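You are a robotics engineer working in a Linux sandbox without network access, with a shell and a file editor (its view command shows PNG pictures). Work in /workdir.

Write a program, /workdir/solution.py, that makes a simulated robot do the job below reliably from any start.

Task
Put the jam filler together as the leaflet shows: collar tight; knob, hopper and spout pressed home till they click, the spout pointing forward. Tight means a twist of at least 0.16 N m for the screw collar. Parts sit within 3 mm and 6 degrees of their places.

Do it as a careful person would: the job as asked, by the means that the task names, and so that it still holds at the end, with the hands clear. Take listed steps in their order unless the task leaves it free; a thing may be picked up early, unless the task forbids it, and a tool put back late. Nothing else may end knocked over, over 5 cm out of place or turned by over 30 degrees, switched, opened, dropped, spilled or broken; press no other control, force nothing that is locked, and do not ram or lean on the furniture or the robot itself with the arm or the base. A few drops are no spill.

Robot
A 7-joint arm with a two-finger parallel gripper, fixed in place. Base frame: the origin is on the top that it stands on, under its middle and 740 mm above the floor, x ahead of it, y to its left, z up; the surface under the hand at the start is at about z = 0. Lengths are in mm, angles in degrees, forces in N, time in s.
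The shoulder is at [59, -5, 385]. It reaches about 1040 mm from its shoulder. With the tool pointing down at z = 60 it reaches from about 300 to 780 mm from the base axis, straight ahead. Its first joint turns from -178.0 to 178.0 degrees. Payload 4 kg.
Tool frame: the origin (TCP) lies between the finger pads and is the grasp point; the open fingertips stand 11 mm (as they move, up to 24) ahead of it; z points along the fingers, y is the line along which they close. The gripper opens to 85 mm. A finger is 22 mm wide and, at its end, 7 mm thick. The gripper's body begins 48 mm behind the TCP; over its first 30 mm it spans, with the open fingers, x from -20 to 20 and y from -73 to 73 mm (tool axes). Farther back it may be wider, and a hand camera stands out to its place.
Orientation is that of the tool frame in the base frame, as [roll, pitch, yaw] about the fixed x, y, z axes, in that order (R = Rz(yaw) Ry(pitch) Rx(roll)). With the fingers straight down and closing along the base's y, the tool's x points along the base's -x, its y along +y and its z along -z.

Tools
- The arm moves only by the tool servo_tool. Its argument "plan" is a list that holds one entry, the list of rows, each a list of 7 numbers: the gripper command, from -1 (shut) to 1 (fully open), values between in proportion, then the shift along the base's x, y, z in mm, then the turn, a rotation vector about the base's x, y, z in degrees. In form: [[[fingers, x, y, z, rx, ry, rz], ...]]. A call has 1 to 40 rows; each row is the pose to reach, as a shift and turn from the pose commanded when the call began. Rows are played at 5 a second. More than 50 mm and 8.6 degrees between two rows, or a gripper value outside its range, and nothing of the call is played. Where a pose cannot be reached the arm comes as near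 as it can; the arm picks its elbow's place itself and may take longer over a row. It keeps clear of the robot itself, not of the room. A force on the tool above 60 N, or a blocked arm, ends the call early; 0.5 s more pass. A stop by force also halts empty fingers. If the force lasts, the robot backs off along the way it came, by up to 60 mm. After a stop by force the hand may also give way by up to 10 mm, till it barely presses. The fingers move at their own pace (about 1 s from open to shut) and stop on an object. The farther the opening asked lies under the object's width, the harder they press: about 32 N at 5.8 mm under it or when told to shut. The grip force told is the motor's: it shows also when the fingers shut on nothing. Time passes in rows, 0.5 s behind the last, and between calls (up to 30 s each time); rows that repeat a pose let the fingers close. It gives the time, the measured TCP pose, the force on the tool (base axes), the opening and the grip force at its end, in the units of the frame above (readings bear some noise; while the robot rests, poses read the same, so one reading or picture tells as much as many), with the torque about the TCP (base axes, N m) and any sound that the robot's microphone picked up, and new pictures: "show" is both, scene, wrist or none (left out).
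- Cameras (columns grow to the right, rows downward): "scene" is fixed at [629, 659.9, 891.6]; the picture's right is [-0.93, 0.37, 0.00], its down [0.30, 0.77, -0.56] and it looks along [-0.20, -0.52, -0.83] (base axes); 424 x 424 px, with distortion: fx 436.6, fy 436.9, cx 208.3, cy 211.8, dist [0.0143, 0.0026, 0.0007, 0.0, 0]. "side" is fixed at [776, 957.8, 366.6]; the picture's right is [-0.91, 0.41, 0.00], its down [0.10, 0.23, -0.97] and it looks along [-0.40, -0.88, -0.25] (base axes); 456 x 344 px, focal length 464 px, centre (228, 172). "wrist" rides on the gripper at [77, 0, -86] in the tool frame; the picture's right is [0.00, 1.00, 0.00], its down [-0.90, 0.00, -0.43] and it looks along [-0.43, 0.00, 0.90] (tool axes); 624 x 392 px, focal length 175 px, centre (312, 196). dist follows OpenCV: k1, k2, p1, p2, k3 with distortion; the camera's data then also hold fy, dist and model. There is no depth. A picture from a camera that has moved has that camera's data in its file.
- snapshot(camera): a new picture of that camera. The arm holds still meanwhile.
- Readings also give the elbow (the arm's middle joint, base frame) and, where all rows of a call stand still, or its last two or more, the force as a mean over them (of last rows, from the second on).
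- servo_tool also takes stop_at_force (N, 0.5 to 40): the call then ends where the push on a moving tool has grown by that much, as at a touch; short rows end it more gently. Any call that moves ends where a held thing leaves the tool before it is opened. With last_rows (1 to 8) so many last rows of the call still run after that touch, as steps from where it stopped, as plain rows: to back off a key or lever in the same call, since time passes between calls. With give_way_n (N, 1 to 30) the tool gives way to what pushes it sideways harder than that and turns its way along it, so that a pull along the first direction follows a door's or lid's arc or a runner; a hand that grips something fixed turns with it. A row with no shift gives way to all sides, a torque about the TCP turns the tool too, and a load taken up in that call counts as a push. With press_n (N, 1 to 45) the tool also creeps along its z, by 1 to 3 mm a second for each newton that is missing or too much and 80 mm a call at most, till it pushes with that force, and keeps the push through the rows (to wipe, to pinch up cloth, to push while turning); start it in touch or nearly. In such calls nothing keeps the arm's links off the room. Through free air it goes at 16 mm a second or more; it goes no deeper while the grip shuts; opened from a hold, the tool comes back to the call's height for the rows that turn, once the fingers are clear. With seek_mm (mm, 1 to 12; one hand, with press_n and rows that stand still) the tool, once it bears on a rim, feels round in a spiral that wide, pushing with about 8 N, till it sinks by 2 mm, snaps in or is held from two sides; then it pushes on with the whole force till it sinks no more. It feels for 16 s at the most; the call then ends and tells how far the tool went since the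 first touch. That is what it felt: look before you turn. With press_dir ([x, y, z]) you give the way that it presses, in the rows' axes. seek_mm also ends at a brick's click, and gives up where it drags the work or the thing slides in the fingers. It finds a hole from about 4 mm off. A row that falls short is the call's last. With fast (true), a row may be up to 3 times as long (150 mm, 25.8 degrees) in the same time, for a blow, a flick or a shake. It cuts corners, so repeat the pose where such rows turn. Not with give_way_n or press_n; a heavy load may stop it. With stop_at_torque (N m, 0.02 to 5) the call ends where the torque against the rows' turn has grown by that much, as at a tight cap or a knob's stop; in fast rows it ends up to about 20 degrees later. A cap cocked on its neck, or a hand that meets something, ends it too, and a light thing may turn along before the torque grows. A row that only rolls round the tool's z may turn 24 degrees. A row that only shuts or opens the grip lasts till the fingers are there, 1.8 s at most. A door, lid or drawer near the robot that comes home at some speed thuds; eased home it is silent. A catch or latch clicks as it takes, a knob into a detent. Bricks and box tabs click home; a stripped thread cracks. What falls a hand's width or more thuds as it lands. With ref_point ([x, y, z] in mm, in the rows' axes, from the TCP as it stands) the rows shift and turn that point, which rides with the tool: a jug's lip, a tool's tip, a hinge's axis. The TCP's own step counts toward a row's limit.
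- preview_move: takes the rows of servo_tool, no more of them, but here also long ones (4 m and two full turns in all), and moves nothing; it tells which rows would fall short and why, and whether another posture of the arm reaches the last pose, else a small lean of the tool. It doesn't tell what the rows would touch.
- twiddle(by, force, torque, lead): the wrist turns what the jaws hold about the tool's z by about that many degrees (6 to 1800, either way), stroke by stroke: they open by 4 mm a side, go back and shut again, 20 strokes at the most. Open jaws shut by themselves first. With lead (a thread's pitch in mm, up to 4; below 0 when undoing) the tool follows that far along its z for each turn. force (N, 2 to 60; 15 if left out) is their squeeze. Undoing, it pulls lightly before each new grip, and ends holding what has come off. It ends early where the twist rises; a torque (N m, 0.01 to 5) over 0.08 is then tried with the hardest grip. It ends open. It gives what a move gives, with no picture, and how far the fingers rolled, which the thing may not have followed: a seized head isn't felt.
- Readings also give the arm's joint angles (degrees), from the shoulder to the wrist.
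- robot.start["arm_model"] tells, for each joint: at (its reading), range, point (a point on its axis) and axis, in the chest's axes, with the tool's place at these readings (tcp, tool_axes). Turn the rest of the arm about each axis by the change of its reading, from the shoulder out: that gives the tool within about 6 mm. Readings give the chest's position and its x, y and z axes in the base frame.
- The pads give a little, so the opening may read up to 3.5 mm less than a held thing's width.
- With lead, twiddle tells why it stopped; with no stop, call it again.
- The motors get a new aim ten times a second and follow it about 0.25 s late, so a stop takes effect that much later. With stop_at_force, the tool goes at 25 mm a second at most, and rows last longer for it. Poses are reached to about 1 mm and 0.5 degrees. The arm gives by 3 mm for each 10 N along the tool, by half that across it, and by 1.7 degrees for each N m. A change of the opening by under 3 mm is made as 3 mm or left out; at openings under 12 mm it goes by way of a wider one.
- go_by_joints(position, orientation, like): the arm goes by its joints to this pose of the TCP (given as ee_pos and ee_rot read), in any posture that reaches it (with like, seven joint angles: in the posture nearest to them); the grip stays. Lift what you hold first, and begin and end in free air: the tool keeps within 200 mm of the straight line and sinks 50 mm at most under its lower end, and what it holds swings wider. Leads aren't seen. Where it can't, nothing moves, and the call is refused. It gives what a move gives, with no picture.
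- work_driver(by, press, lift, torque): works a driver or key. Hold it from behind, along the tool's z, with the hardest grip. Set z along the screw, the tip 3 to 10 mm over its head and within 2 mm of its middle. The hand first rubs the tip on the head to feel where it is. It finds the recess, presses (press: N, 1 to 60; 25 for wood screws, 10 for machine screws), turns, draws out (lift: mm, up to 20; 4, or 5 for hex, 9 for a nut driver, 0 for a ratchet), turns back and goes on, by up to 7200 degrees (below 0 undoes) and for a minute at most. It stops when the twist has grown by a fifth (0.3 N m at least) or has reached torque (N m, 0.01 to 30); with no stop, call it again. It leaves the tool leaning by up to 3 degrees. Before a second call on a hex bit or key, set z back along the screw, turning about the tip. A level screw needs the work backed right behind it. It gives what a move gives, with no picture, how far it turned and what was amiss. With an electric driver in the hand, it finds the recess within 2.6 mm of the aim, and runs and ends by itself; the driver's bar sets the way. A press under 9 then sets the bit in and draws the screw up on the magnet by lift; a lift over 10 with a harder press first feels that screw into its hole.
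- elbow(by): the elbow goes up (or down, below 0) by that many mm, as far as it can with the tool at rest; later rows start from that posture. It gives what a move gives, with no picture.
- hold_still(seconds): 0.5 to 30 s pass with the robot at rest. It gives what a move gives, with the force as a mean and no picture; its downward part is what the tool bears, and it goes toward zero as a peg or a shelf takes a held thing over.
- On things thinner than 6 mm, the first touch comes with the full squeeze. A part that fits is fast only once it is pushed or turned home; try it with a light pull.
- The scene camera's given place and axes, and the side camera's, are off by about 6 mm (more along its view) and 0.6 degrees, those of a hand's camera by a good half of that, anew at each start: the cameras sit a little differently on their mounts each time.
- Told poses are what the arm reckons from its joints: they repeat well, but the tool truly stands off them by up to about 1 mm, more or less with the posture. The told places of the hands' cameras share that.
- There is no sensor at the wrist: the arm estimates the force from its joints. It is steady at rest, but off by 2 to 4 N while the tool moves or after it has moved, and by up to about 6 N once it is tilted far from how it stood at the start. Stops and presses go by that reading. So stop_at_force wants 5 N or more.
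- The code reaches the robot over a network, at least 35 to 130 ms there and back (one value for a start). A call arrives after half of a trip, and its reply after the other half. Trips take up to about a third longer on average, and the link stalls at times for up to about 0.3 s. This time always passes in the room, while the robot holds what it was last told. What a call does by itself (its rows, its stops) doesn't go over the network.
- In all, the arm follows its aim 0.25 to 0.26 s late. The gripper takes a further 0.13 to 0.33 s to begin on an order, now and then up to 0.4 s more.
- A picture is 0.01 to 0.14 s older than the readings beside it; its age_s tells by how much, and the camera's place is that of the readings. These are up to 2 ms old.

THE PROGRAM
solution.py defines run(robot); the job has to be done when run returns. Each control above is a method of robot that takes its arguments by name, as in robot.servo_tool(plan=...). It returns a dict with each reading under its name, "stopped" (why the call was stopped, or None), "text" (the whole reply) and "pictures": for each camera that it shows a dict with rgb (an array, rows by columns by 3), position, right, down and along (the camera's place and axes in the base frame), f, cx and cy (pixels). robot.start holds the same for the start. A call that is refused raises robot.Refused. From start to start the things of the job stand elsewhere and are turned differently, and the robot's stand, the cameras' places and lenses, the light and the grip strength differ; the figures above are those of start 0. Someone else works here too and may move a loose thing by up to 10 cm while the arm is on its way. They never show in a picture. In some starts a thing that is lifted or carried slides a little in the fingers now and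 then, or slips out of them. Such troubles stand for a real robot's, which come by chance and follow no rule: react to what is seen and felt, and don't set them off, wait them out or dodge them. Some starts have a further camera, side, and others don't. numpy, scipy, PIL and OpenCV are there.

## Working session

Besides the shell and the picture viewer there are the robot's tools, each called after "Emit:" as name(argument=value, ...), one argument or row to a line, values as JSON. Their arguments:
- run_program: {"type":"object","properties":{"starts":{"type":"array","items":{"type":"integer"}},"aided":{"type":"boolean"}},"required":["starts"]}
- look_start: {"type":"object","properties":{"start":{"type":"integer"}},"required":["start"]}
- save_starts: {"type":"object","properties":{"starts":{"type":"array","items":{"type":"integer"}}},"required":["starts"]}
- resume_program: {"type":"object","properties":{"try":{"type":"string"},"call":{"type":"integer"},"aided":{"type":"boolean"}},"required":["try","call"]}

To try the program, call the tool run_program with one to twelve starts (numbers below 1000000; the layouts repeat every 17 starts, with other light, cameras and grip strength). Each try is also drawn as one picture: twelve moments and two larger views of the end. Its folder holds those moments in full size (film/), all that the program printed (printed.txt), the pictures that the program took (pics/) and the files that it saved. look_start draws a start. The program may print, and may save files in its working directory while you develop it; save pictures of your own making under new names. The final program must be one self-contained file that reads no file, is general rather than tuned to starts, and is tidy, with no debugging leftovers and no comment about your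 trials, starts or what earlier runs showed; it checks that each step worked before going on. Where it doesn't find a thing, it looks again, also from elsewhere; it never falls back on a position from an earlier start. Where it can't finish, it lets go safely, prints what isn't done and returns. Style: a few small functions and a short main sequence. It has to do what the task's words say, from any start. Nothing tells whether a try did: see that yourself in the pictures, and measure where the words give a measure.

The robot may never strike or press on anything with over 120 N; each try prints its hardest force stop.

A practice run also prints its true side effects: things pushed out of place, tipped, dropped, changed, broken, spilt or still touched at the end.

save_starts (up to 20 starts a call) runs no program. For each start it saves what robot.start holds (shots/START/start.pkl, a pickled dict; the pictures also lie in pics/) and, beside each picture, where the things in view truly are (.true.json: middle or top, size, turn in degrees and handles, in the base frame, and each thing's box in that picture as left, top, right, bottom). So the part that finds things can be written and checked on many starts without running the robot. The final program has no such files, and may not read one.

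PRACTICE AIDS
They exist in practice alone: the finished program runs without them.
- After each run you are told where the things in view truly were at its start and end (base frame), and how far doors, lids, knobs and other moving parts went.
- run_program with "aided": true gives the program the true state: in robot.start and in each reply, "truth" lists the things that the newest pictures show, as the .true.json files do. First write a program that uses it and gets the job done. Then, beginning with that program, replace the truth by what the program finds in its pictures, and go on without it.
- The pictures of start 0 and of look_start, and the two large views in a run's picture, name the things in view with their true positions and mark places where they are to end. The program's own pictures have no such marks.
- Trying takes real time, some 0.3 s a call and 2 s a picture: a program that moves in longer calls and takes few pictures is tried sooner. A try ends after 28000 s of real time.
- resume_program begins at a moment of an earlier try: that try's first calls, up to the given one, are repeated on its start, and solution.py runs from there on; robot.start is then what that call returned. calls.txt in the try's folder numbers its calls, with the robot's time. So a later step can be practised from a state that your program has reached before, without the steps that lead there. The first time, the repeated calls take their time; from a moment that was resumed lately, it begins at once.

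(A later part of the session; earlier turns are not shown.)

```bash
cd /workdir && cat src/a_geometry.py src/b_vision.py
```

```text
"""Puts the jam filler together: spring, plunger, collar, knob, spout, ball, hopper, lid.

Lengths are in mm, angles in degrees, forces in N. A pose is a 4 x 4 matrix.
"""
from collections import namedtuple
from contextlib import suppress
from copy import copy
from functools import cache, cached_property
from itertools import islice, pairwise, product
from operator import itemgetter

import cv2
import numpy as np
from scipy.optimize import least_squares
from scipy.spatial import cKDTree
from scipy.spatial.distance import cdist
from scipy.spatial.transform import Rotation

X, Y, Z = np.eye(3)
SHOULDER = np.array([60.0, 0, 385])
UPPER_ARM, FOREARM, HAND = 421, 314, 310
REACH = 726  # from the shoulder to the wrist
CAMERA = np.array([77.0, 0, -86])  # in the tool frame


# ---------------------------------------------------------------- geometry

def unit(v):
    return v / np.maximum(np.linalg.norm(v, axis=-1, keepdims=True), 1e-9)


def wrap(angle):
    return (angle + 180) % 360 - 180


def bearing(v):
    return np.degrees(np.arctan2(v[1], v[0]))


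def angle_between(a, b):
    return np.degrees(np.arccos(np.clip(unit(a) @ unit(b), -1, 1)))


def turn(rotation_vector):
    return Rotation.from_rotvec(rotation_vector, degrees=True).as_matrix()


def rotation_vector(matrix):
    return Rotation.from_matrix(matrix).as_rotvec(degrees=True)


def pose(position=(0, 0, 0), axes=np.eye(3)):
    matrix = np.eye(4)
    matrix[:3, :3], matrix[:3, 3] = axes, position
    return matrix


def moved(frame, shift):
    return pose(frame[:3, 3] + shift, frame[:3, :3])


def to_world(frame, points):
    return np.asarray(points, float) @ frame[:3, :3].T + frame[:3, 3]


def to_local(frame, points):
    return (points - frame[:3, 3]) @ frame[:3, :3]


def spaced(a, b, step):
    """Points about step apart between a and b."""
    count = max(2, int(np.linalg.norm(b - a) / step))
    return a + np.outer((np.arange(count) + 0.5) / count, b - a)


def circle(radius, z, x=0.0, corners=None):
    """The sides of a level polygon, as pairs of points."""
    count = corners or int(np.clip(radius * 1.5, 12, 40))
    angles = np.linspace(0, 2 * np.pi, count + 1)
    radius = radius if corners else radius / np.cos(np.pi / count)
    points = np.c_[x + radius * np.sin(angles), radius * np.cos(angles), np.full(count + 1, z)]
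    return list(zip(points, points[1:]))


def rectangle(x, y, z):
    points = np.array([[x, y, z], [-x, y, z], [-x, -y, z], [x, -y, z], [x, y, z]], float)
    return list(zip(points, points[1:]))


def post(z0, z1, r0, r1=None, x=0.0):
    return np.array([x, 0.0, z0]), np.array([x, 0.0, z1]), r0, r1 or r0


def ring(axis, count):
    """Directions all round an axis."""
    return turn(np.outer(np.arange(count) * 360 / count, axis)) @ unit(np.cross(axis, [0.6, 0.5, 0.1]))


def tube(a, b, r0, r1):
    """Points all over a cone's side."""
    spokes = ring(unit(b - a), int(max(r0, r1) / 2) + 6)
    return np.concatenate([a + (b - a) * t + spokes * (r0 + (r1 - r0) * t)
                           for t in np.linspace(0, 1, int(np.linalg.norm(b - a) / 12) + 2)])


def slab(x, y, z0, z1):
    """Points along a block's level edges."""
    return np.concatenate([np.linspace(a, b, 12) for z in (z0, z1) for a, b in rectangle(x, y, z)])


def all_directions(count):
    z, angle = np.linspace(-1, 1, count + 2)[1:-1], np.arange(count) * 2.39996
    return np.c_[np.sqrt(1 - z * z) * np.cos(angle), np.sqrt(1 - z * z) * np.sin(angle), z]


DIRECTIONS = all_directions(300)


class Shape:
    """A rigid thing of cones (end, end, radius, radius) and blocks (half x, half y, z, z).

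    Its sharp edges show in pictures. Cores are cones with no outline of their own, bores are hollow cones,
    spots are where its colour shows, and its heart is the point that it is looked at by.
    """

    def __init__(self, colour, heart, cones=(), blocks=(), edges=(), cores=(), bores=(), spots=(), round=False):
        self.colour, self.heart, self.round = colour, np.array(heart, float), round
        self.cones, self.blocks, self.cores, self.bores = list(cones), list(blocks), list(cores), list(bores)
        runs = [spaced(a, b, 5) if np.linalg.norm(b - a) > 10 else [(a + b) / 2] for a, b in edges]
        self.points = np.concatenate(runs + [np.zeros((0, 3))])
        self.tangents = np.array([unit(b - a) for (a, b), run in zip(edges, runs) for _ in run]).reshape(-1, 3)
        self.spots = np.array(spots, float) if len(spots) else np.array([p for a, b, _, _ in self.cones + self.cores for p in spaced(a, b, 6)])
        self.pieces = [tube(*cone) for cone in self.cones + self.cores] + [slab(*block) for block in self.blocks]
        self.skin = np.concatenate(self.pieces)
        self.size = np.linalg.norm(self.skin - self.heart, axis=1).max()

    def distance(self, points):
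        """Signed distance of points, in the thing's own frame, from its surface."""
        parts = []
        for a, b, r0, r1 in self.bores + self.cones + self.cores:
            length = np.linalg.norm(b - a)
            along = (points - a) @ (b - a) / length
            across = np.sqrt(np.maximum(((points - a) ** 2).sum(-1) - along ** 2, 0))
            parts.append([across - r0 - (r1 - r0) * np.clip(along / length, 0, 1), abs(along - length / 2) - length / 2])
        for x, y, z0, z1 in self.blocks:
            parts.append([abs(points[..., 0]) - x, abs(points[..., 1]) - y, abs(points[..., 2] - (z0 + z1) / 2) - (z1 - z0) / 2])
        each = [np.linalg.norm(np.maximum(p, 0), axis=0) + np.minimum(np.max(p, 0), 0) for p in parts]
        return np.max([np.min(each[len(self.bores):], 0)] + [-hollow for hollow in each[:len(self.bores)]], 0)

    def outline(self, eye):
        """Points and tangents of the edges and silhouettes that face an eye."""
        points, tangents = [self.points], [self.tangents]
        for a, b, r0, r1 in self.cones:
            axis = unit(b - a)
            toward = eye - a - axis * ((eye - a) @ axis)
            slant = min(r0 / np.linalg.norm(toward), 1)
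            for side in (-1, 1):
                out = unit(toward) * slant + side * np.cross(axis, unit(toward)) * np.sqrt(1 - slant ** 2)
                seen = max(np.linalg.norm(np.cross(axis, unit(eye - a))), 0.1)
                points.append(spaced(a + r0 * out, b + r1 * out, 3 / seen))
                tangents.append(np.tile(unit(b - a + (r1 - r0) * out), (len(points[-1]), 1)))
        points, tangents = np.concatenate(points), np.concatenate(tangents)
        clear = ~self.hides(points, eye)
        return points[clear], tangents[clear]

    def hides(self, points, eye):
        steps = np.geomspace(1.5, 130, 18)[:, None, None]
        return (self.distance(points + steps * unit(eye - points)) < -0.4).any(0)

    @cached_property
    def sketches(self):
        """The outline from each of DIRECTIONS, thinned to 48 points and their tangents."""
        outlines = [np.array(self.outline(self.heart + 350 * direction)) for direction in DIRECTIONS]
        return np.array([o[:, np.linspace(0, o.shape[1] - 1, 48).round().astype(int)] for o in outlines], np.float32)


class Ball(Shape):
    def outline(self, eye):
        spokes = ring(unit(eye - self.heart), 24)
        return self.heart + self.heart[2] * spokes, np.cross(unit(eye - self.heart), spokes)


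def lathe(colour, *posts, rings, cores=(), bores=(), spots=()):
    """A turned part, from posts (z, z, radius[, radius]) and the rings (radius, z) that show on it."""
    cones, cores, bores = ([post(*size) for size in sizes] for sizes in (posts, cores, bores))
    return Shape(colour, (0, 0, posts[-1][1] / 2), cones, cores=cores, bores=bores, spots=spots, round=True,
                 edges=[side for size in rings for side in circle(*size)])


def spout_shape():
    bend = np.array([[0, 0, 33], [0, 0, 44], [0, -2.9, 51.1], [0, -10, 54], [0, -35, 54], [0, -64.5, 54]], float)
    radii = [4, 4, 4, 4, 4, 2.3]
    low, high = circle(11.4, 17.3, corners=6), circle(11.4, 33, corners=6)
    return Shape("steel", (0, 0, 25), [post(0, 17, 7)] + list(zip(bend, bend[1:], radii, radii[1:])), cores=[post(17, 33, 10.3)],
                 edges=circle(6.5, 0.6) + low + high + [(a[0], b[0]) for a, b in zip(low, high)])


def base_shape():
    mouths = [(23, 60, -56), (17, 60, -56), (18.5, 105, 24), (14.5, 105, 24), (12, 60, 72), (7.7, 60, 72)]
    return Shape("red", (0, 0, 10), [post(44, 60, 23, x=-56), post(44, 105, 18.5, x=24), post(44, 60, 12, x=72)],
                 [(100, 60, 0, 10), (90, 26.5, 10, 44)],
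                 rectangle(100, 60, 0) + rectangle(100, 60, 9) + rectangle(90, 26.5, 44)
                 + [side for mouth in mouths for side in circle(*mouth)],
                 bores=[post(26, 99, 17, x=-56), post(45, 150, 14.3, x=24), post(44, 99, 7.5, x=72)],
                 spots=[(x, y, 10) for x in range(-90, 91, 30) for y in (-50, 50)])


def holder_shape():
    return Shape("blue", (0, 0, 10), blocks=[(32, 115, 0, 10)], edges=rectangle(32, 115, 10) + rectangle(32, 115, 0),
                 spots=[(x, y, 10) for x in (-22, 22) for y in range(-100, 101, 40)])


SHAPES = {
    "base": base_shape(),
    "holder": holder_shape(),
    "spring": lathe("steel", (0, 36, 11.3), rings=[(11, 0.5), (11, 35.5)]),
    "plunger": lathe("grey", (0, 12, 12.8), (12, 84, 5), rings=[(12.7, 0), (12.7, 12.3), (4.2, 83.5)]),
    "collar": lathe("black", (0, 17, 24.3), rings=[(24, 1.2), (23.4, 17), (5.8, 17)], spots=13 * ring(Z, 8) + 11 * Z),
    "knob": lathe("red", (0, 15, 10), (15, 25, 18.7), rings=[(5, 0), (10, 0), (18.7, 15), (18.3, 25)], cores=[(25, 28, 17, 6)]),
    "spout": spout_shape(),
    "ball": Ball("yellow", (0, 0, 9), [post(0, 9, 5, 9), post(9, 18, 9, 5)], round=True),
    "hopper": lathe("grey", (0, 24, 16), (24, 46, 17, 44.5), (46, 100, 44.5),
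                    rings=[(44.5, 100), (41, 100), (44.5, 46)], bores=[(46, 150, 41)], spots=32 * ring(Z, 10) + 65 * Z),
    "lid": lathe("red", (0, 7, 39), (7, 11, 46), (11, 27, 8), (27, 34, 12), rings=[(45.5, 7), (45.5, 11), (12, 34)]),
}

# The robot's pedestal, column and pole.
STAND = [(Shape("black", (0, 0, 50), blocks=[(115, 182, 0, 100)]), pose((15, 52, 0))),
         (Shape("grey", (0, 0, 260), [post(100, 430, 55)]), pose((60, 0, 0))),
         (Shape("black", (0, 0, 500), [post(100, 900, 35)]), pose((-50, 180, 0)))]


# ---------------------------------------------------------------- the hand

def fingertip(gap):
    """How far the fingertips stand ahead of the TCP at an opening."""
    return np.sqrt(57 ** 2 - (gap / 2 - 5.9) ** 2) - 32.7


def bar(start, end, thickness, half_width):
    """Points along a link that runs from start to end in the tool's y-z plane."""
    a, b = np.array([0, *start], float), np.array([0, *end], float)
    across = np.cross(X, unit(b - a)) * thickness / 2
    line = np.linspace(a, b, int(np.linalg.norm(b - a) / 9) + 2)
    return np.concatenate([line + s * across + x * half_width * X for s in (-1, 1) for x in (-1, 0, 1)])


def finger_links(gap):
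    """The convex pieces of both fingers, in the tool frame."""
    y, z = gap / 2, fingertip(gap)
    pieces = [bar((y + 3.5, z), (y + 3.5, z - 37.5), 7, 11),
              bar((y + 10, z - 7), (y + 10, z - 40), 7, 8),
              bar((y + 3, z - 46), (y + 30, z - 46), 13, 13.5),
              bar((y + 7, z - 46), (13, -84), 12, 19.5),
              bar((y + 25, z - 46), (56 + gap / 8, -84), 13, 13.5)]
    return pieces + [piece * [1, -1, 1] for piece in pieces]


def hand_body():
    """Points on the palm, the wrist and the cameras, in the tool frame."""
    rings = [side[0] for z in range(-80, -340, -28) for side in circle(42 if z > -200 else 50, z, corners=10)]
    boxes = [bar((-30, -63), (30, -63), 30, 20), bar((-18, -95), (18, -95), 36, 21) + 83 * X,
             bar((-18, -100), (18, -100), 40, 9) - 44 * X, bar((-48, -148), (48, -148), 36, 28) + 68 * X]
    return np.concatenate([rings] + boxes)


HAND_BODY = hand_body()


# ---------------------------------------------------------------- pictures

class View:
    """A picture with its camera's place. fix corrects that place (shift, turn, in the camera's axes)."""

    def __init__(self, picture, tool=None, gap=None, fix=np.zeros(6)):
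        self.picture, self.rgb, self.tool, self.gap = picture, picture["rgb"], tool, gap
        self.focal = np.array([picture["f"], picture.get("fy", picture["f"])])
        self.middle = np.array([picture["cx"], picture["cy"]]) - 0.5
        self.fields = {}
        self.correct(fix)

    def correct(self, fix):
        axes = np.c_[self.picture["right"], self.picture["down"], self.picture["along"]]
        self.eye, self.axes = self.picture["position"] + axes @ fix[:3], axes @ turn(fix[3:])
        self.free = np.ones(self.rgb.shape[:2], np.float32)
        if self.tool is not None:
            hand = finger_links(self.gap) + [bar((-38, -68), (38, -68), 40, 24)]
            self.free = self.without([to_world(self.tool, piece) for piece in hand], 2 if fix.any() else 8).free

    def without(self, pieces, margin=2):
        """The same view with convex pieces blotted out."""
        blot, view = np.zeros(self.free.shape, np.uint8), copy(self)
        for piece in pieces:
            ahead = piece[(piece - self.eye) @ self.axes[:, 2] > 10]
            if len(ahead):
                cv2.fillConvexPoly(blot, cv2.convexHull(self.project(ahead).round().astype(np.int32)), 1)
        view.free = self.free * (1 - cv2.dilate(blot, np.ones((2 * margin + 1,) * 2, np.uint8)))
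        view.fields = {}
        return view

    def project(self, points):
        local = (points - self.eye) @ self.axes
        return self.middle + self.focal * local[..., :2] / np.maximum(local[..., 2:], 1)

    def rays(self, pixels):
        return unit(np.c_[(pixels - self.middle) / self.focal, np.ones(len(pixels))] @ self.axes.T)

    def sample(self, image, points):
        """An image's values where a 2D array of points shows; 0 outside of the picture."""
        return cv2.remap(image, self.project(points).astype(np.float32), None, cv2.INTER_LINEAR)

    def edges(self, blur):
        """Edge strength times (cos, sin) of twice the edge normal's angle."""
        if blur not in self.fields:
            image = cv2.GaussianBlur(np.sqrt(self.rgb.astype(np.float32)), (0, 0), 0.6)
            dx, dy = cv2.Scharr(image, -1, 1, 0) / 32, cv2.Scharr(image, -1, 0, 1) / 32
            field = np.dstack([(dx * dx - dy * dy).mean(2), 2 * (dx * dy).mean(2)])
            strength = np.sqrt(np.linalg.norm(field, axis=2, keepdims=True)) + 1e-6
            field = field / strength / (strength + 0.5) * self.free[..., None]
            self.fields[blur] = cv2.GaussianBlur(field, (0, 0), blur) if blur else field
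        return self.fields[blur]

    def paint(self, colour):
        """Where the picture has that colour."""
        if colour not in self.fields:
            image = cv2.GaussianBlur(self.rgb.astype(np.float32), (0, 0), 0.7) + 4
            pale = image[(image.min(2) > 0.7 * image.max(2)) & (image.mean(2) > np.percentile(image.mean(2), 60))]
            r, g, b = cv2.split(image / np.median(pale, 0) if len(pale) else image / 160)
            most, least = np.maximum.reduce([r, g, b]), np.minimum.reduce([r, g, b])
            masks = {"red": (r > 1.6 * g) & (g < 1.35 * b), "yellow": (g > 1.6 * b) & (g > 0.7 * r) & (r > 0.3),
                     "brown": (r > 1.7 * b) & (g > 1.25 * b) & (g < 0.8 * r) & (g < 0.8),
                     "blue": b > 1.6 * r, "black": (most < 0.62) & (most < 1.6 * least), "grey": most < 1.6 * least,
                     "pale": (least > 0.6) & (most < 1.25 * least)}
            backdrop = cv2.medianBlur(self.rgb, 2 * int(2700 / max(self.eye[2], 150)) + 1)
            detail = abs(np.sqrt(self.rgb, dtype=np.float32) - np.sqrt(backdrop, dtype=np.float32)).mean(2)
            masks["steel"] = np.clip(cv2.GaussianBlur(detail * masks["grey"], (0, 0), 1) - 0.2, 0, 0.8)
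            self.fields.update({name: (mask * self.free).astype(np.float32) for name, mask in masks.items()})
        return self.fields[colour]


def feature_matches(views):
    """For pairs of views, the pixels in which both show the same spot."""
    sift, found, pairs = cv2.SIFT_create(contrastThreshold=0.012), [], []
    for view in views:
        keys, words = sift.detectAndCompute(cv2.cvtColor(view.rgb, cv2.COLOR_RGB2GRAY), view.free.astype(np.uint8))
        found.append((np.array([key.pt for key in keys]) - 0.25, words))
    for i, j in zip(*np.triu_indices(len(views), 1)):
        best = [(m.queryIdx, m.trainIdx) for m, n in cv2.BFMatcher().knnMatch(found[i][1], found[j][1], k=2)
                if m.distance < 0.75 * n.distance]
        if best and np.linalg.norm(views[i].eye - views[j].eye) > 40:
            first, second = np.array(best).T
            pairs.append((views[i], views[j], found[i][0][first], found[j][0][second]))
    return pairs


def triangulate(pairs, fix=np.zeros(6)):
    """Where the matched rays meet, by how many pixels they miss, and the sine between them."""
    rows = []
    for one, other, pixels, other_pixels in pairs:
        (p, a), (q, b) = [(v.eye + v.axes @ fix[:3], v.rays(uv) @ v.axes @ turn(fix[3:]).T @ v.axes.T)
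                          for v, uv in ((one, pixels), (other, other_pixels))]
        normal, line = np.cross(a, b), unit(q - p)
        miss = one.focal[0] * (normal @ line) / np.sqrt((np.cross(a, line) ** 2 + np.cross(b, line) ** 2).sum(1))
        depth = (np.cross(q - p, b) * normal).sum(1) / np.maximum((normal ** 2).sum(1), 1e-9)
        rows.append(np.c_[p + a * depth[:, None], np.where(depth > 80, miss, 99), np.linalg.norm(normal, axis=1)])
    rows = np.concatenate(rows)
    return rows[:, :3], rows[:, 3], rows[:, 4]


def calibrate(pairs):
    """The correction of the hand camera's place that makes matched rays meet, the top's spots at z = 0."""
    def misses(fix, good, on_top):
        points, miss, sine = triangulate(pairs, fix)
        return np.r_[miss[good], (points[:, 2] * sine)[on_top] * 0.3, fix / [4, 4, 4, 0.4, 0.4, 0.4] * 0.3]

    fix, levels = np.zeros(6), np.arange(-15, 15.1, 0.5)
    for limit, band in ((5, 8), (1.5, 4), (1, 2.5)):
        points, miss, sine = triangulate(pairs, fix)
        on_top = (abs(miss) < limit) & (sine > 0.15) & (abs(points[:, 2] - levels[:, None]) < band)
        fix = least_squares(misses, fix, loss="cauchy", f_scale=0.4, args=(abs(miss) < limit, on_top[on_top.sum(1).argmax()])).x
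    return fix
```

```bash
cd /workdir && cat src/c_find.py src/d_scene.py
```

```text
# ---------------------------------------------------------------- finding parts

def batch(frames, points):
    """Points, one set for all frames or one for each, in the world."""
    return points @ frames[:, :3, :3].transpose(0, 2, 1) + frames[:, None, :3, 3]


def edge_match(view, points, tangents, blur):
    """How well each row of outline points lies on the picture's edges, and how much of it is in sight."""
    pixels = view.project(points)
    du, dv = np.moveaxis(unit(view.project(points + tangents) - pixels), -1, 0)
    pixels = pixels.astype(np.float32)
    field, free = (cv2.remap(image, pixels, None, cv2.INTER_LINEAR) for image in (view.edges(blur), view.free))
    return (field[..., 0] * (dv * dv - du * du) - field[..., 1] * 2 * du * dv).mean(1), free.mean(1)


def paint_match(shape, frames, views):
    spots = batch(frames, shape.spots)
    painted = sum(view.sample(view.paint(shape.colour), spots).mean(1) for view in views)
    return painted / (sum(view.sample(view.free, spots).mean(1) for view in views) + 0.1)


def rough_match(shape, frames, views, blur):
    """The evidence for a shape at each of many frames."""
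    matches = []
    for view in views:
        eyes = ((view.eye - frames[:, None, :3, 3]) @ frames[:, :3, :3])[:, 0] - shape.heart
        sketch = shape.sketches[(eyes @ DIRECTIONS.T).argmax(1)]
        matches.append(edge_match(view, batch(frames, sketch[:, 0]), sketch[:, 1] @ frames[:, :3, :3].transpose(0, 2, 1), blur))
    match, sight = np.sum(matches, 0)
    return match / (sight + 0.15 * len(views)) * paint_match(shape, frames, views)


def nudged(shape, frames, steps):
    """Frames, or one frame, after a step each: a shift, and a turn about the shape's heart."""
    result = np.tile(np.eye(4), (len(steps), 1, 1))
    result[:, :3, :3] = turn(steps[:, 3:]) @ frames[..., :3, :3]
    result[:, :3, 3] = frames[..., :3, 3] + steps[:, :3] + (frames[..., :3, :3] - result[:, :3, :3]) @ shape.heart
    return result


def outline_in(view, shape, frame, covers):
    """The shape's outline as a view sees it, without what the covers (shape, frame) hide."""
    points, tangents = shape.outline(to_local(frame, view.eye))
    for cover, cover_frame in covers:
        seen = ~cover.hides(to_local(cover_frame, to_world(frame, points)), to_local(cover_frame, view.eye))
        points, tangents = points[seen], tangents[seen]
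    return points, tangents


def fit(shape, frame, views, freedom, covers=(), stiffness=0):
    """The best frame nearby and its evidence. Each row of freedom is a likely step (shift, turn)."""
    random, spread, gone = np.random.default_rng(0), np.eye(len(freedom)), 0
    for blur in (2, 2, 1, 1, 1, 0.6, 0.6, 0.6, 0.6, 0.6, 0.6):
        draws = random.multivariate_normal(np.zeros(len(freedom)), spread, 30 * len(freedom))
        draws = np.r_[draws[:1] * 0, draws, -draws]
        frames, matches = nudged(shape, frame, draws @ freedom), [np.zeros((2, len(draws)))]
        for view in views:
            points, tangents = outline_in(view, shape, frame, covers)
            if len(points) > 8:
                matches.append(edge_match(view, batch(frames, points), tangents @ frames[:, :3, :3].transpose(0, 2, 1), blur))
        match, sight = np.sum(matches, 0)
        score = match / (sight[0] + 0.15 * len(views))
        best = draws[np.argsort(stiffness * ((gone + draws) ** 2).sum(1) - score)[:len(draws) // 8]]
        frame, gone = nudged(shape, frame, best.mean(0, keepdims=True) @ freedom)[0], gone + best.mean(0)
        spread = best.T @ best / len(best) + 0.1 * spread
    return frame, score[0] - stiffness * gone @ gone


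def refit(shape, frame, views, usual, unusual, covers=()):
    """Fits a thing that is expected at a frame. The unusual steps are taken only where they match clearly better."""
    near, far = fit(shape, frame, views, usual, covers, 0.02), fit(shape, frame, views, unusual, covers, 0.003)
    return far if far[1] > 1.2 * near[1] + 0.02 else near


def steps_of(shifts, turns=()):
    return np.array([[*shift, 0, 0, 0] for shift in shifts] + [[0, 0, 0, *swing] for swing in turns], float)


def freedom_of(shape, frame, resting):
    """The steps open to a part that rests on a level top, or that lies anyhow."""
    swing = np.degrees(3 / shape.size)
    steps = np.diag([3, 3, 3, swing, swing, swing])
    if resting:
        return steps[[0, 1] if shape.round and abs(frame[2, 2]) > 0.99 else [0, 1, 5]]
    return np.r_[steps[:3], np.c_[np.zeros((3, 3)), swing * frame[:3, :3].T][:2 if shape.round else 3]]


def rests(name, fallen):
    """For each way in which a part may rest, its frames at all headings, with its heart above the origin."""
    shape, ways = SHAPES[name], []
    for tilt, roll in USUAL_RESTS.get(name, [(0, 0)]) + FALLEN_RESTS.get(name, []) * fallen:
        axes = turn(tilt * Y) @ turn(roll * Z)
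        lowest = ((shape.pieces[-1] if name == "spout" else shape.skin) @ axes[2]).min()
        yaws = [0] if shape.round and tilt % 180 == 0 else np.arange(0, 360, 12 if shape.size < 100 else 6)
        ways.append(np.array([pose(-(a @ shape.heart) * [1, 1, 0] - lowest * Z, a) for a in turn(np.outer(yaws, Z)) @ axes]))
    return ways


# Tilt and roll of a part as it lies: the spout on either side or with its nozzle over the table's edge.
USUAL_RESTS = {"spout": [(90, 7), (90, 173), (90, 60), (90, 120)]}
FALLEN_RESTS = {"spring": [(90, 0)], "plunger": [(96, 0)], "collar": [(180, 0), (90, 0)], "knob": [(180, 0), (90, 0), (60, 0)],
                "hopper": [(180, 0), (90, 0)], "lid": [(180, 0), (130, 0)]}


def likely_places(shape, views, centre, reach):
    """Places near centre, first those where the pictures show the shape's colour or, for a grey one, edges."""
    steps = np.arange(-reach, reach + 1, np.clip(shape.size / 8, 3, 6))
    grid = np.stack(np.meshgrid(steps, steps, [0]), -1)[:, :, 0] + centre * [1, 1, 0]
    raised = grid + (shape.heart[2] if shape.round else 10) * Z
    clues = [np.linalg.norm(view.edges(0), axis=2) if shape.colour == "grey" else view.paint(shape.colour) for view in views]
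    clue = sum(view.sample(image, raised) for view, image in zip(views, clues))
    clue = clue / (sum(view.sample(view.free, raised) for view in views) + 0.15 * len(views))
    clue = cv2.GaussianBlur(clue, (0, 0), max(2, shape.size / 16))
    places = grid.reshape(-1, 3)[np.argsort(-clue.ravel())]
    return places[np.linalg.norm((places - centre)[:, :2], axis=1) < reach + 6]


def candidates(shape, attitudes, places, views):
    """The frames at which a shape's colour shows best, from all of its attitudes at the likeliest places."""
    frames = np.tile(attitudes[:, None], (1, min(len(places), 20000, 100000 // len(attitudes)), 1, 1))
    frames[..., :3, 3] += places[:frames.shape[1]]
    paint = np.minimum([paint_match(shape, some, views) for some in frames], 0.8)
    return frames.transpose(1, 0, 2, 3).reshape(-1, 4, 4)[np.argsort(-paint.T.ravel(), kind="stable")[:15000]]


def grounded(shape, frames, scene):
    """The frames, raised or lowered till a slender shape touches what it lies on. A pipe that hangs down doesn't count."""
    ends, radii = zip(*[end for a, b, r0, r1 in shape.cones + shape.cores for end in ((a, r0), (b, r1))])
    ends = batch(frames, np.array(ends))
    heights = ends[..., 2] - radii - scene.level(ends.reshape(-1, 3)).reshape(len(frames), -1)
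    hanging = (ends[..., 2].min(1, keepdims=True) < -15) & (np.array(radii) < 5)
    frames[:, 2, 3] -= np.where(hanging, np.inf, heights).min(1)
    return frames


def best_few(frames, scores, keep):
    """The frames with the best scores, but not all from one place."""
    order = np.argsort(-scores)[:6 * keep]
    crowd = np.tril(cdist(frames[order, :2, 3], frames[order, :2, 3]) < 80, -1).sum(1)
    return frames[order[np.argsort(-scores[order] / (1 + 2 * crowd / keep))[:keep]]]


def shortlist(shape, frames, views, scene, level):
    """Narrows many frames down to a few unlike ones, letting each wander, level or leaning, to where it matches better."""
    random, swing = np.random.default_rng(0), np.degrees(4 / shape.size)
    spread = np.array([2.5, 2.5, 0, 0, 0, swing] if level else [2.5, 2.5, 0, 1.5 * swing, 1.5 * swing, swing])
    scores = rough_match(shape, frames, views, 2)
    for keep, blur, reach in ((300, 2, 1), (150, 1.5, 1), (100, 1, 0.7), (70, 1, 0.7), (50, 1, 0.5), (40, 0.6, 0.4))[3 * level:]:
        frames = best_few(frames, scores, keep)
        steps = random.normal(size=(len(frames), (1000 if level else 3000) // keep, 6)) * spread * reach
        steps[:, 0] = 0
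        frames = nudged(shape, np.repeat(frames, steps.shape[1], 0), steps.reshape(-1, 6))
        frames = frames if level else grounded(shape, frames, scene)
        scores = rough_match(shape, frames, views, blur).reshape(steps.shape[:2])
        frames, scores = frames[np.arange(len(scores)) * steps.shape[1] + scores.argmax(1)], scores.max(1)
    marks, chosen = batch(frames, np.array([end for cone in shape.cones for end in cone[:2]] or shape.spots)), []
    for index in np.argsort(-scores):
        if all(np.linalg.norm(marks[index] - marks[other], axis=1).max() > 7 for other in chosen):
            chosen.append(index)
    return best_few(frames[chosen], scores[chosen], 3 if level else 4)


def over_the_edge(shape, frame, views):
    """How far the pictures agree that there is no top where a thing reaches under its level."""
    skin = to_world(frame, shape.skin)
    around = skin[skin[:, 2] < -6, None] + 14 * ring(Z, 6)
    if not len(around):
        return 1
    pale, sight = (sum(view.sample(image(view), around).mean() for view in views) for image in (lambda v: v.paint("pale"), lambda v: v.free))
    return min(1, 1.5 * (1 - pale / (sight + 0.1)))


def stands_out(shape, frame, views):
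    """How much of the glinting detail round a steel part is the part's own; about 1 where nearly all of it is."""
    if shape.colour != "steel":
        return 1
    pieces, detail = [to_world(frame, piece) for piece in shape.pieces], np.full(2, 1e-6)
    for view in views:
        scale = view.focal[0] / np.linalg.norm(view.eye - frame[:3, 3])
        detail += [(view.paint("steel") * (1 - view.without(pieces, int(margin * scale + 1.5)).free)).sum() for margin in (2, 22)]
    return np.clip((detail[0] / detail[1] - 0.35) / 0.4, 0.1, 1.2)


def likeness(shape, frame, views, scene):
    """How well all but the edges fits a part at a frame. The parts are laid out near the base."""
    away = np.linalg.norm((frame - scene.frames.get("base", frame))[:2, 3])
    return (paint_match(shape, frame[None], views)[0] * over_the_edge(shape, frame, views) * stands_out(shape, frame, views)
            * np.interp(away, (350, 430), (1, 0.5 if shape.colour in ("steel", "grey") else 1)))


def search(name, views, scene, centre, reach, fallen=False):
    """The frame in which a part most likely rests within reach of centre, and the evidence for it."""
    shape, views, found = SHAPES[name], scene.unexplained(views, name), []
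    places = likely_places(shape, views, centre, reach)
    places += np.outer(scene.level(places), Z) * (not shape.blocks)
    for way, attitudes in enumerate(rests(name, fallen)):
        level, trust = name != "spout", 1 if way < len(USUAL_RESTS.get(name, [0])) else 0.85
        for start in shortlist(shape, candidates(shape, attitudes, places, views), views, scene, level):
            frame, evidence = fit(shape, start, views, freedom_of(shape, start, level) / 2)
            if not level and abs((settled := grounded(shape, np.array([frame]), scene)[0]) - frame).max() < 3:
                frame = settled
            found.append((frame, trust * evidence * likeness(shape, frame, views, scene)))
    return max(found, key=itemgetter(1))


# ---------------------------------------------------------------- the scene

def find_leaflet(points):
    """The leaning sheet on which most of the points above the top lie, as a shape and its frame."""
    points, best = points[(points[:, 2] > 20) & (points[:, 2] < 280)], []
    for yaw in range(0, 360, 2):
        axes = turn(yaw * Z) @ turn(63 * X)
        offsets = points @ axes[:, 2]
        near = abs(offsets[:, None] - offsets) < 5
        if len(points) and near.sum(1).max() > len(best):
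            best, frame = points[near[near.sum(1).argmax()]], pose(axes=axes)
    if len(best) < 12:
        return []
    across, _, offset = to_local(frame, best).T
    left, right = np.percentile(across, [2, 98])
    foot = np.array([(left + right) / 2, -offset.mean() * frame[2, 2] / frame[2, 1], offset.mean()])
    half_width = max(430 - (right - left) / 2, 230)
    return [(Shape("grey", (0, 0, 0), blocks=[(half_width, 152, -8, 2)]), moved(frame, to_world(frame, foot + 149 * Y)))]


def find_clutter(views, centre):
    """Points in the space that the brown things of the neighbouring job may take up."""
    steps = np.arange(-450, 451, 9)
    grid = np.stack(np.meshgrid(steps, steps, np.arange(8, 120, 14)), -1).reshape(len(steps), -1, 3) + centre * [1, 1, 0]
    brown = sum(view.sample(cv2.morphologyEx(view.paint("brown"), cv2.MORPH_CLOSE, np.ones((7, 7))), grid) for view in views)
    sight = sum(view.sample(view.free, grid) for view in views)
    taken = (brown > 0.7 * sight) & (sight > 1.5)
    return grid[np.logical_and.accumulate(taken.reshape(len(steps), len(steps), -1), 2).reshape(taken.shape)]


class Scene:
    """What is known to stand on the top: the job's things by name, and others to keep clear of."""

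    def __init__(self):
        self.frames, self.fitted, self.views = {}, set(), []
        self.others, self.clutter = STAND, cKDTree(np.zeros((1, 3)))

    def things(self, but=()):
        return [(SHAPES[name], frame) for name, frame in self.frames.items() if name not in but] + self.others

    def clearance(self, points, but=(), most=40):
        """How far each point is from the nearest thing, up to most."""
        flat = points.reshape(-1, 3)
        room = np.minimum(self.clutter.query(flat, distance_upper_bound=most + 6)[0] - 6, most)
        for shape, frame in self.things(but):
            local = to_local(frame, flat)
            near = ((local > shape.skin.min(0) - most) & (local < shape.skin.max(0) + most)).all(1)
            if near.any():
                room[near] = np.minimum(room[near], shape.distance(local[near]))
        return room.reshape(points.shape[:-1])

    def level(self, places):
        """The height of the top, or of the plate that lies on it, at each place."""
        height = np.zeros(len(places))
        for name in {"base", "holder"} & set(self.frames):
            local = abs(to_local(self.frames[name], places))
            for x, y, _, top in SHAPES[name].blocks:
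                height[(local[:, 0] < x) & (local[:, 1] < y)] = top
        return height

    def unexplained(self, views, name):
        """The views without what is known to be something other than the named part."""
        pieces = [to_world(frame, piece) for shape, frame in self.things([name, "holder"])
                  for piece in shape.pieces if piece[:, 2].max() > 10.5 or not shape.blocks or shape.colour == "grey"]
        views = [view.without(pieces, 1) for view in views]
        for view in views:
            view.free *= 1 - cv2.dilate(cv2.morphologyEx(view.paint("brown"), cv2.MORPH_OPEN, np.ones((2, 2))), np.ones((9, 9)))
            view.fields = {}
        return views
```

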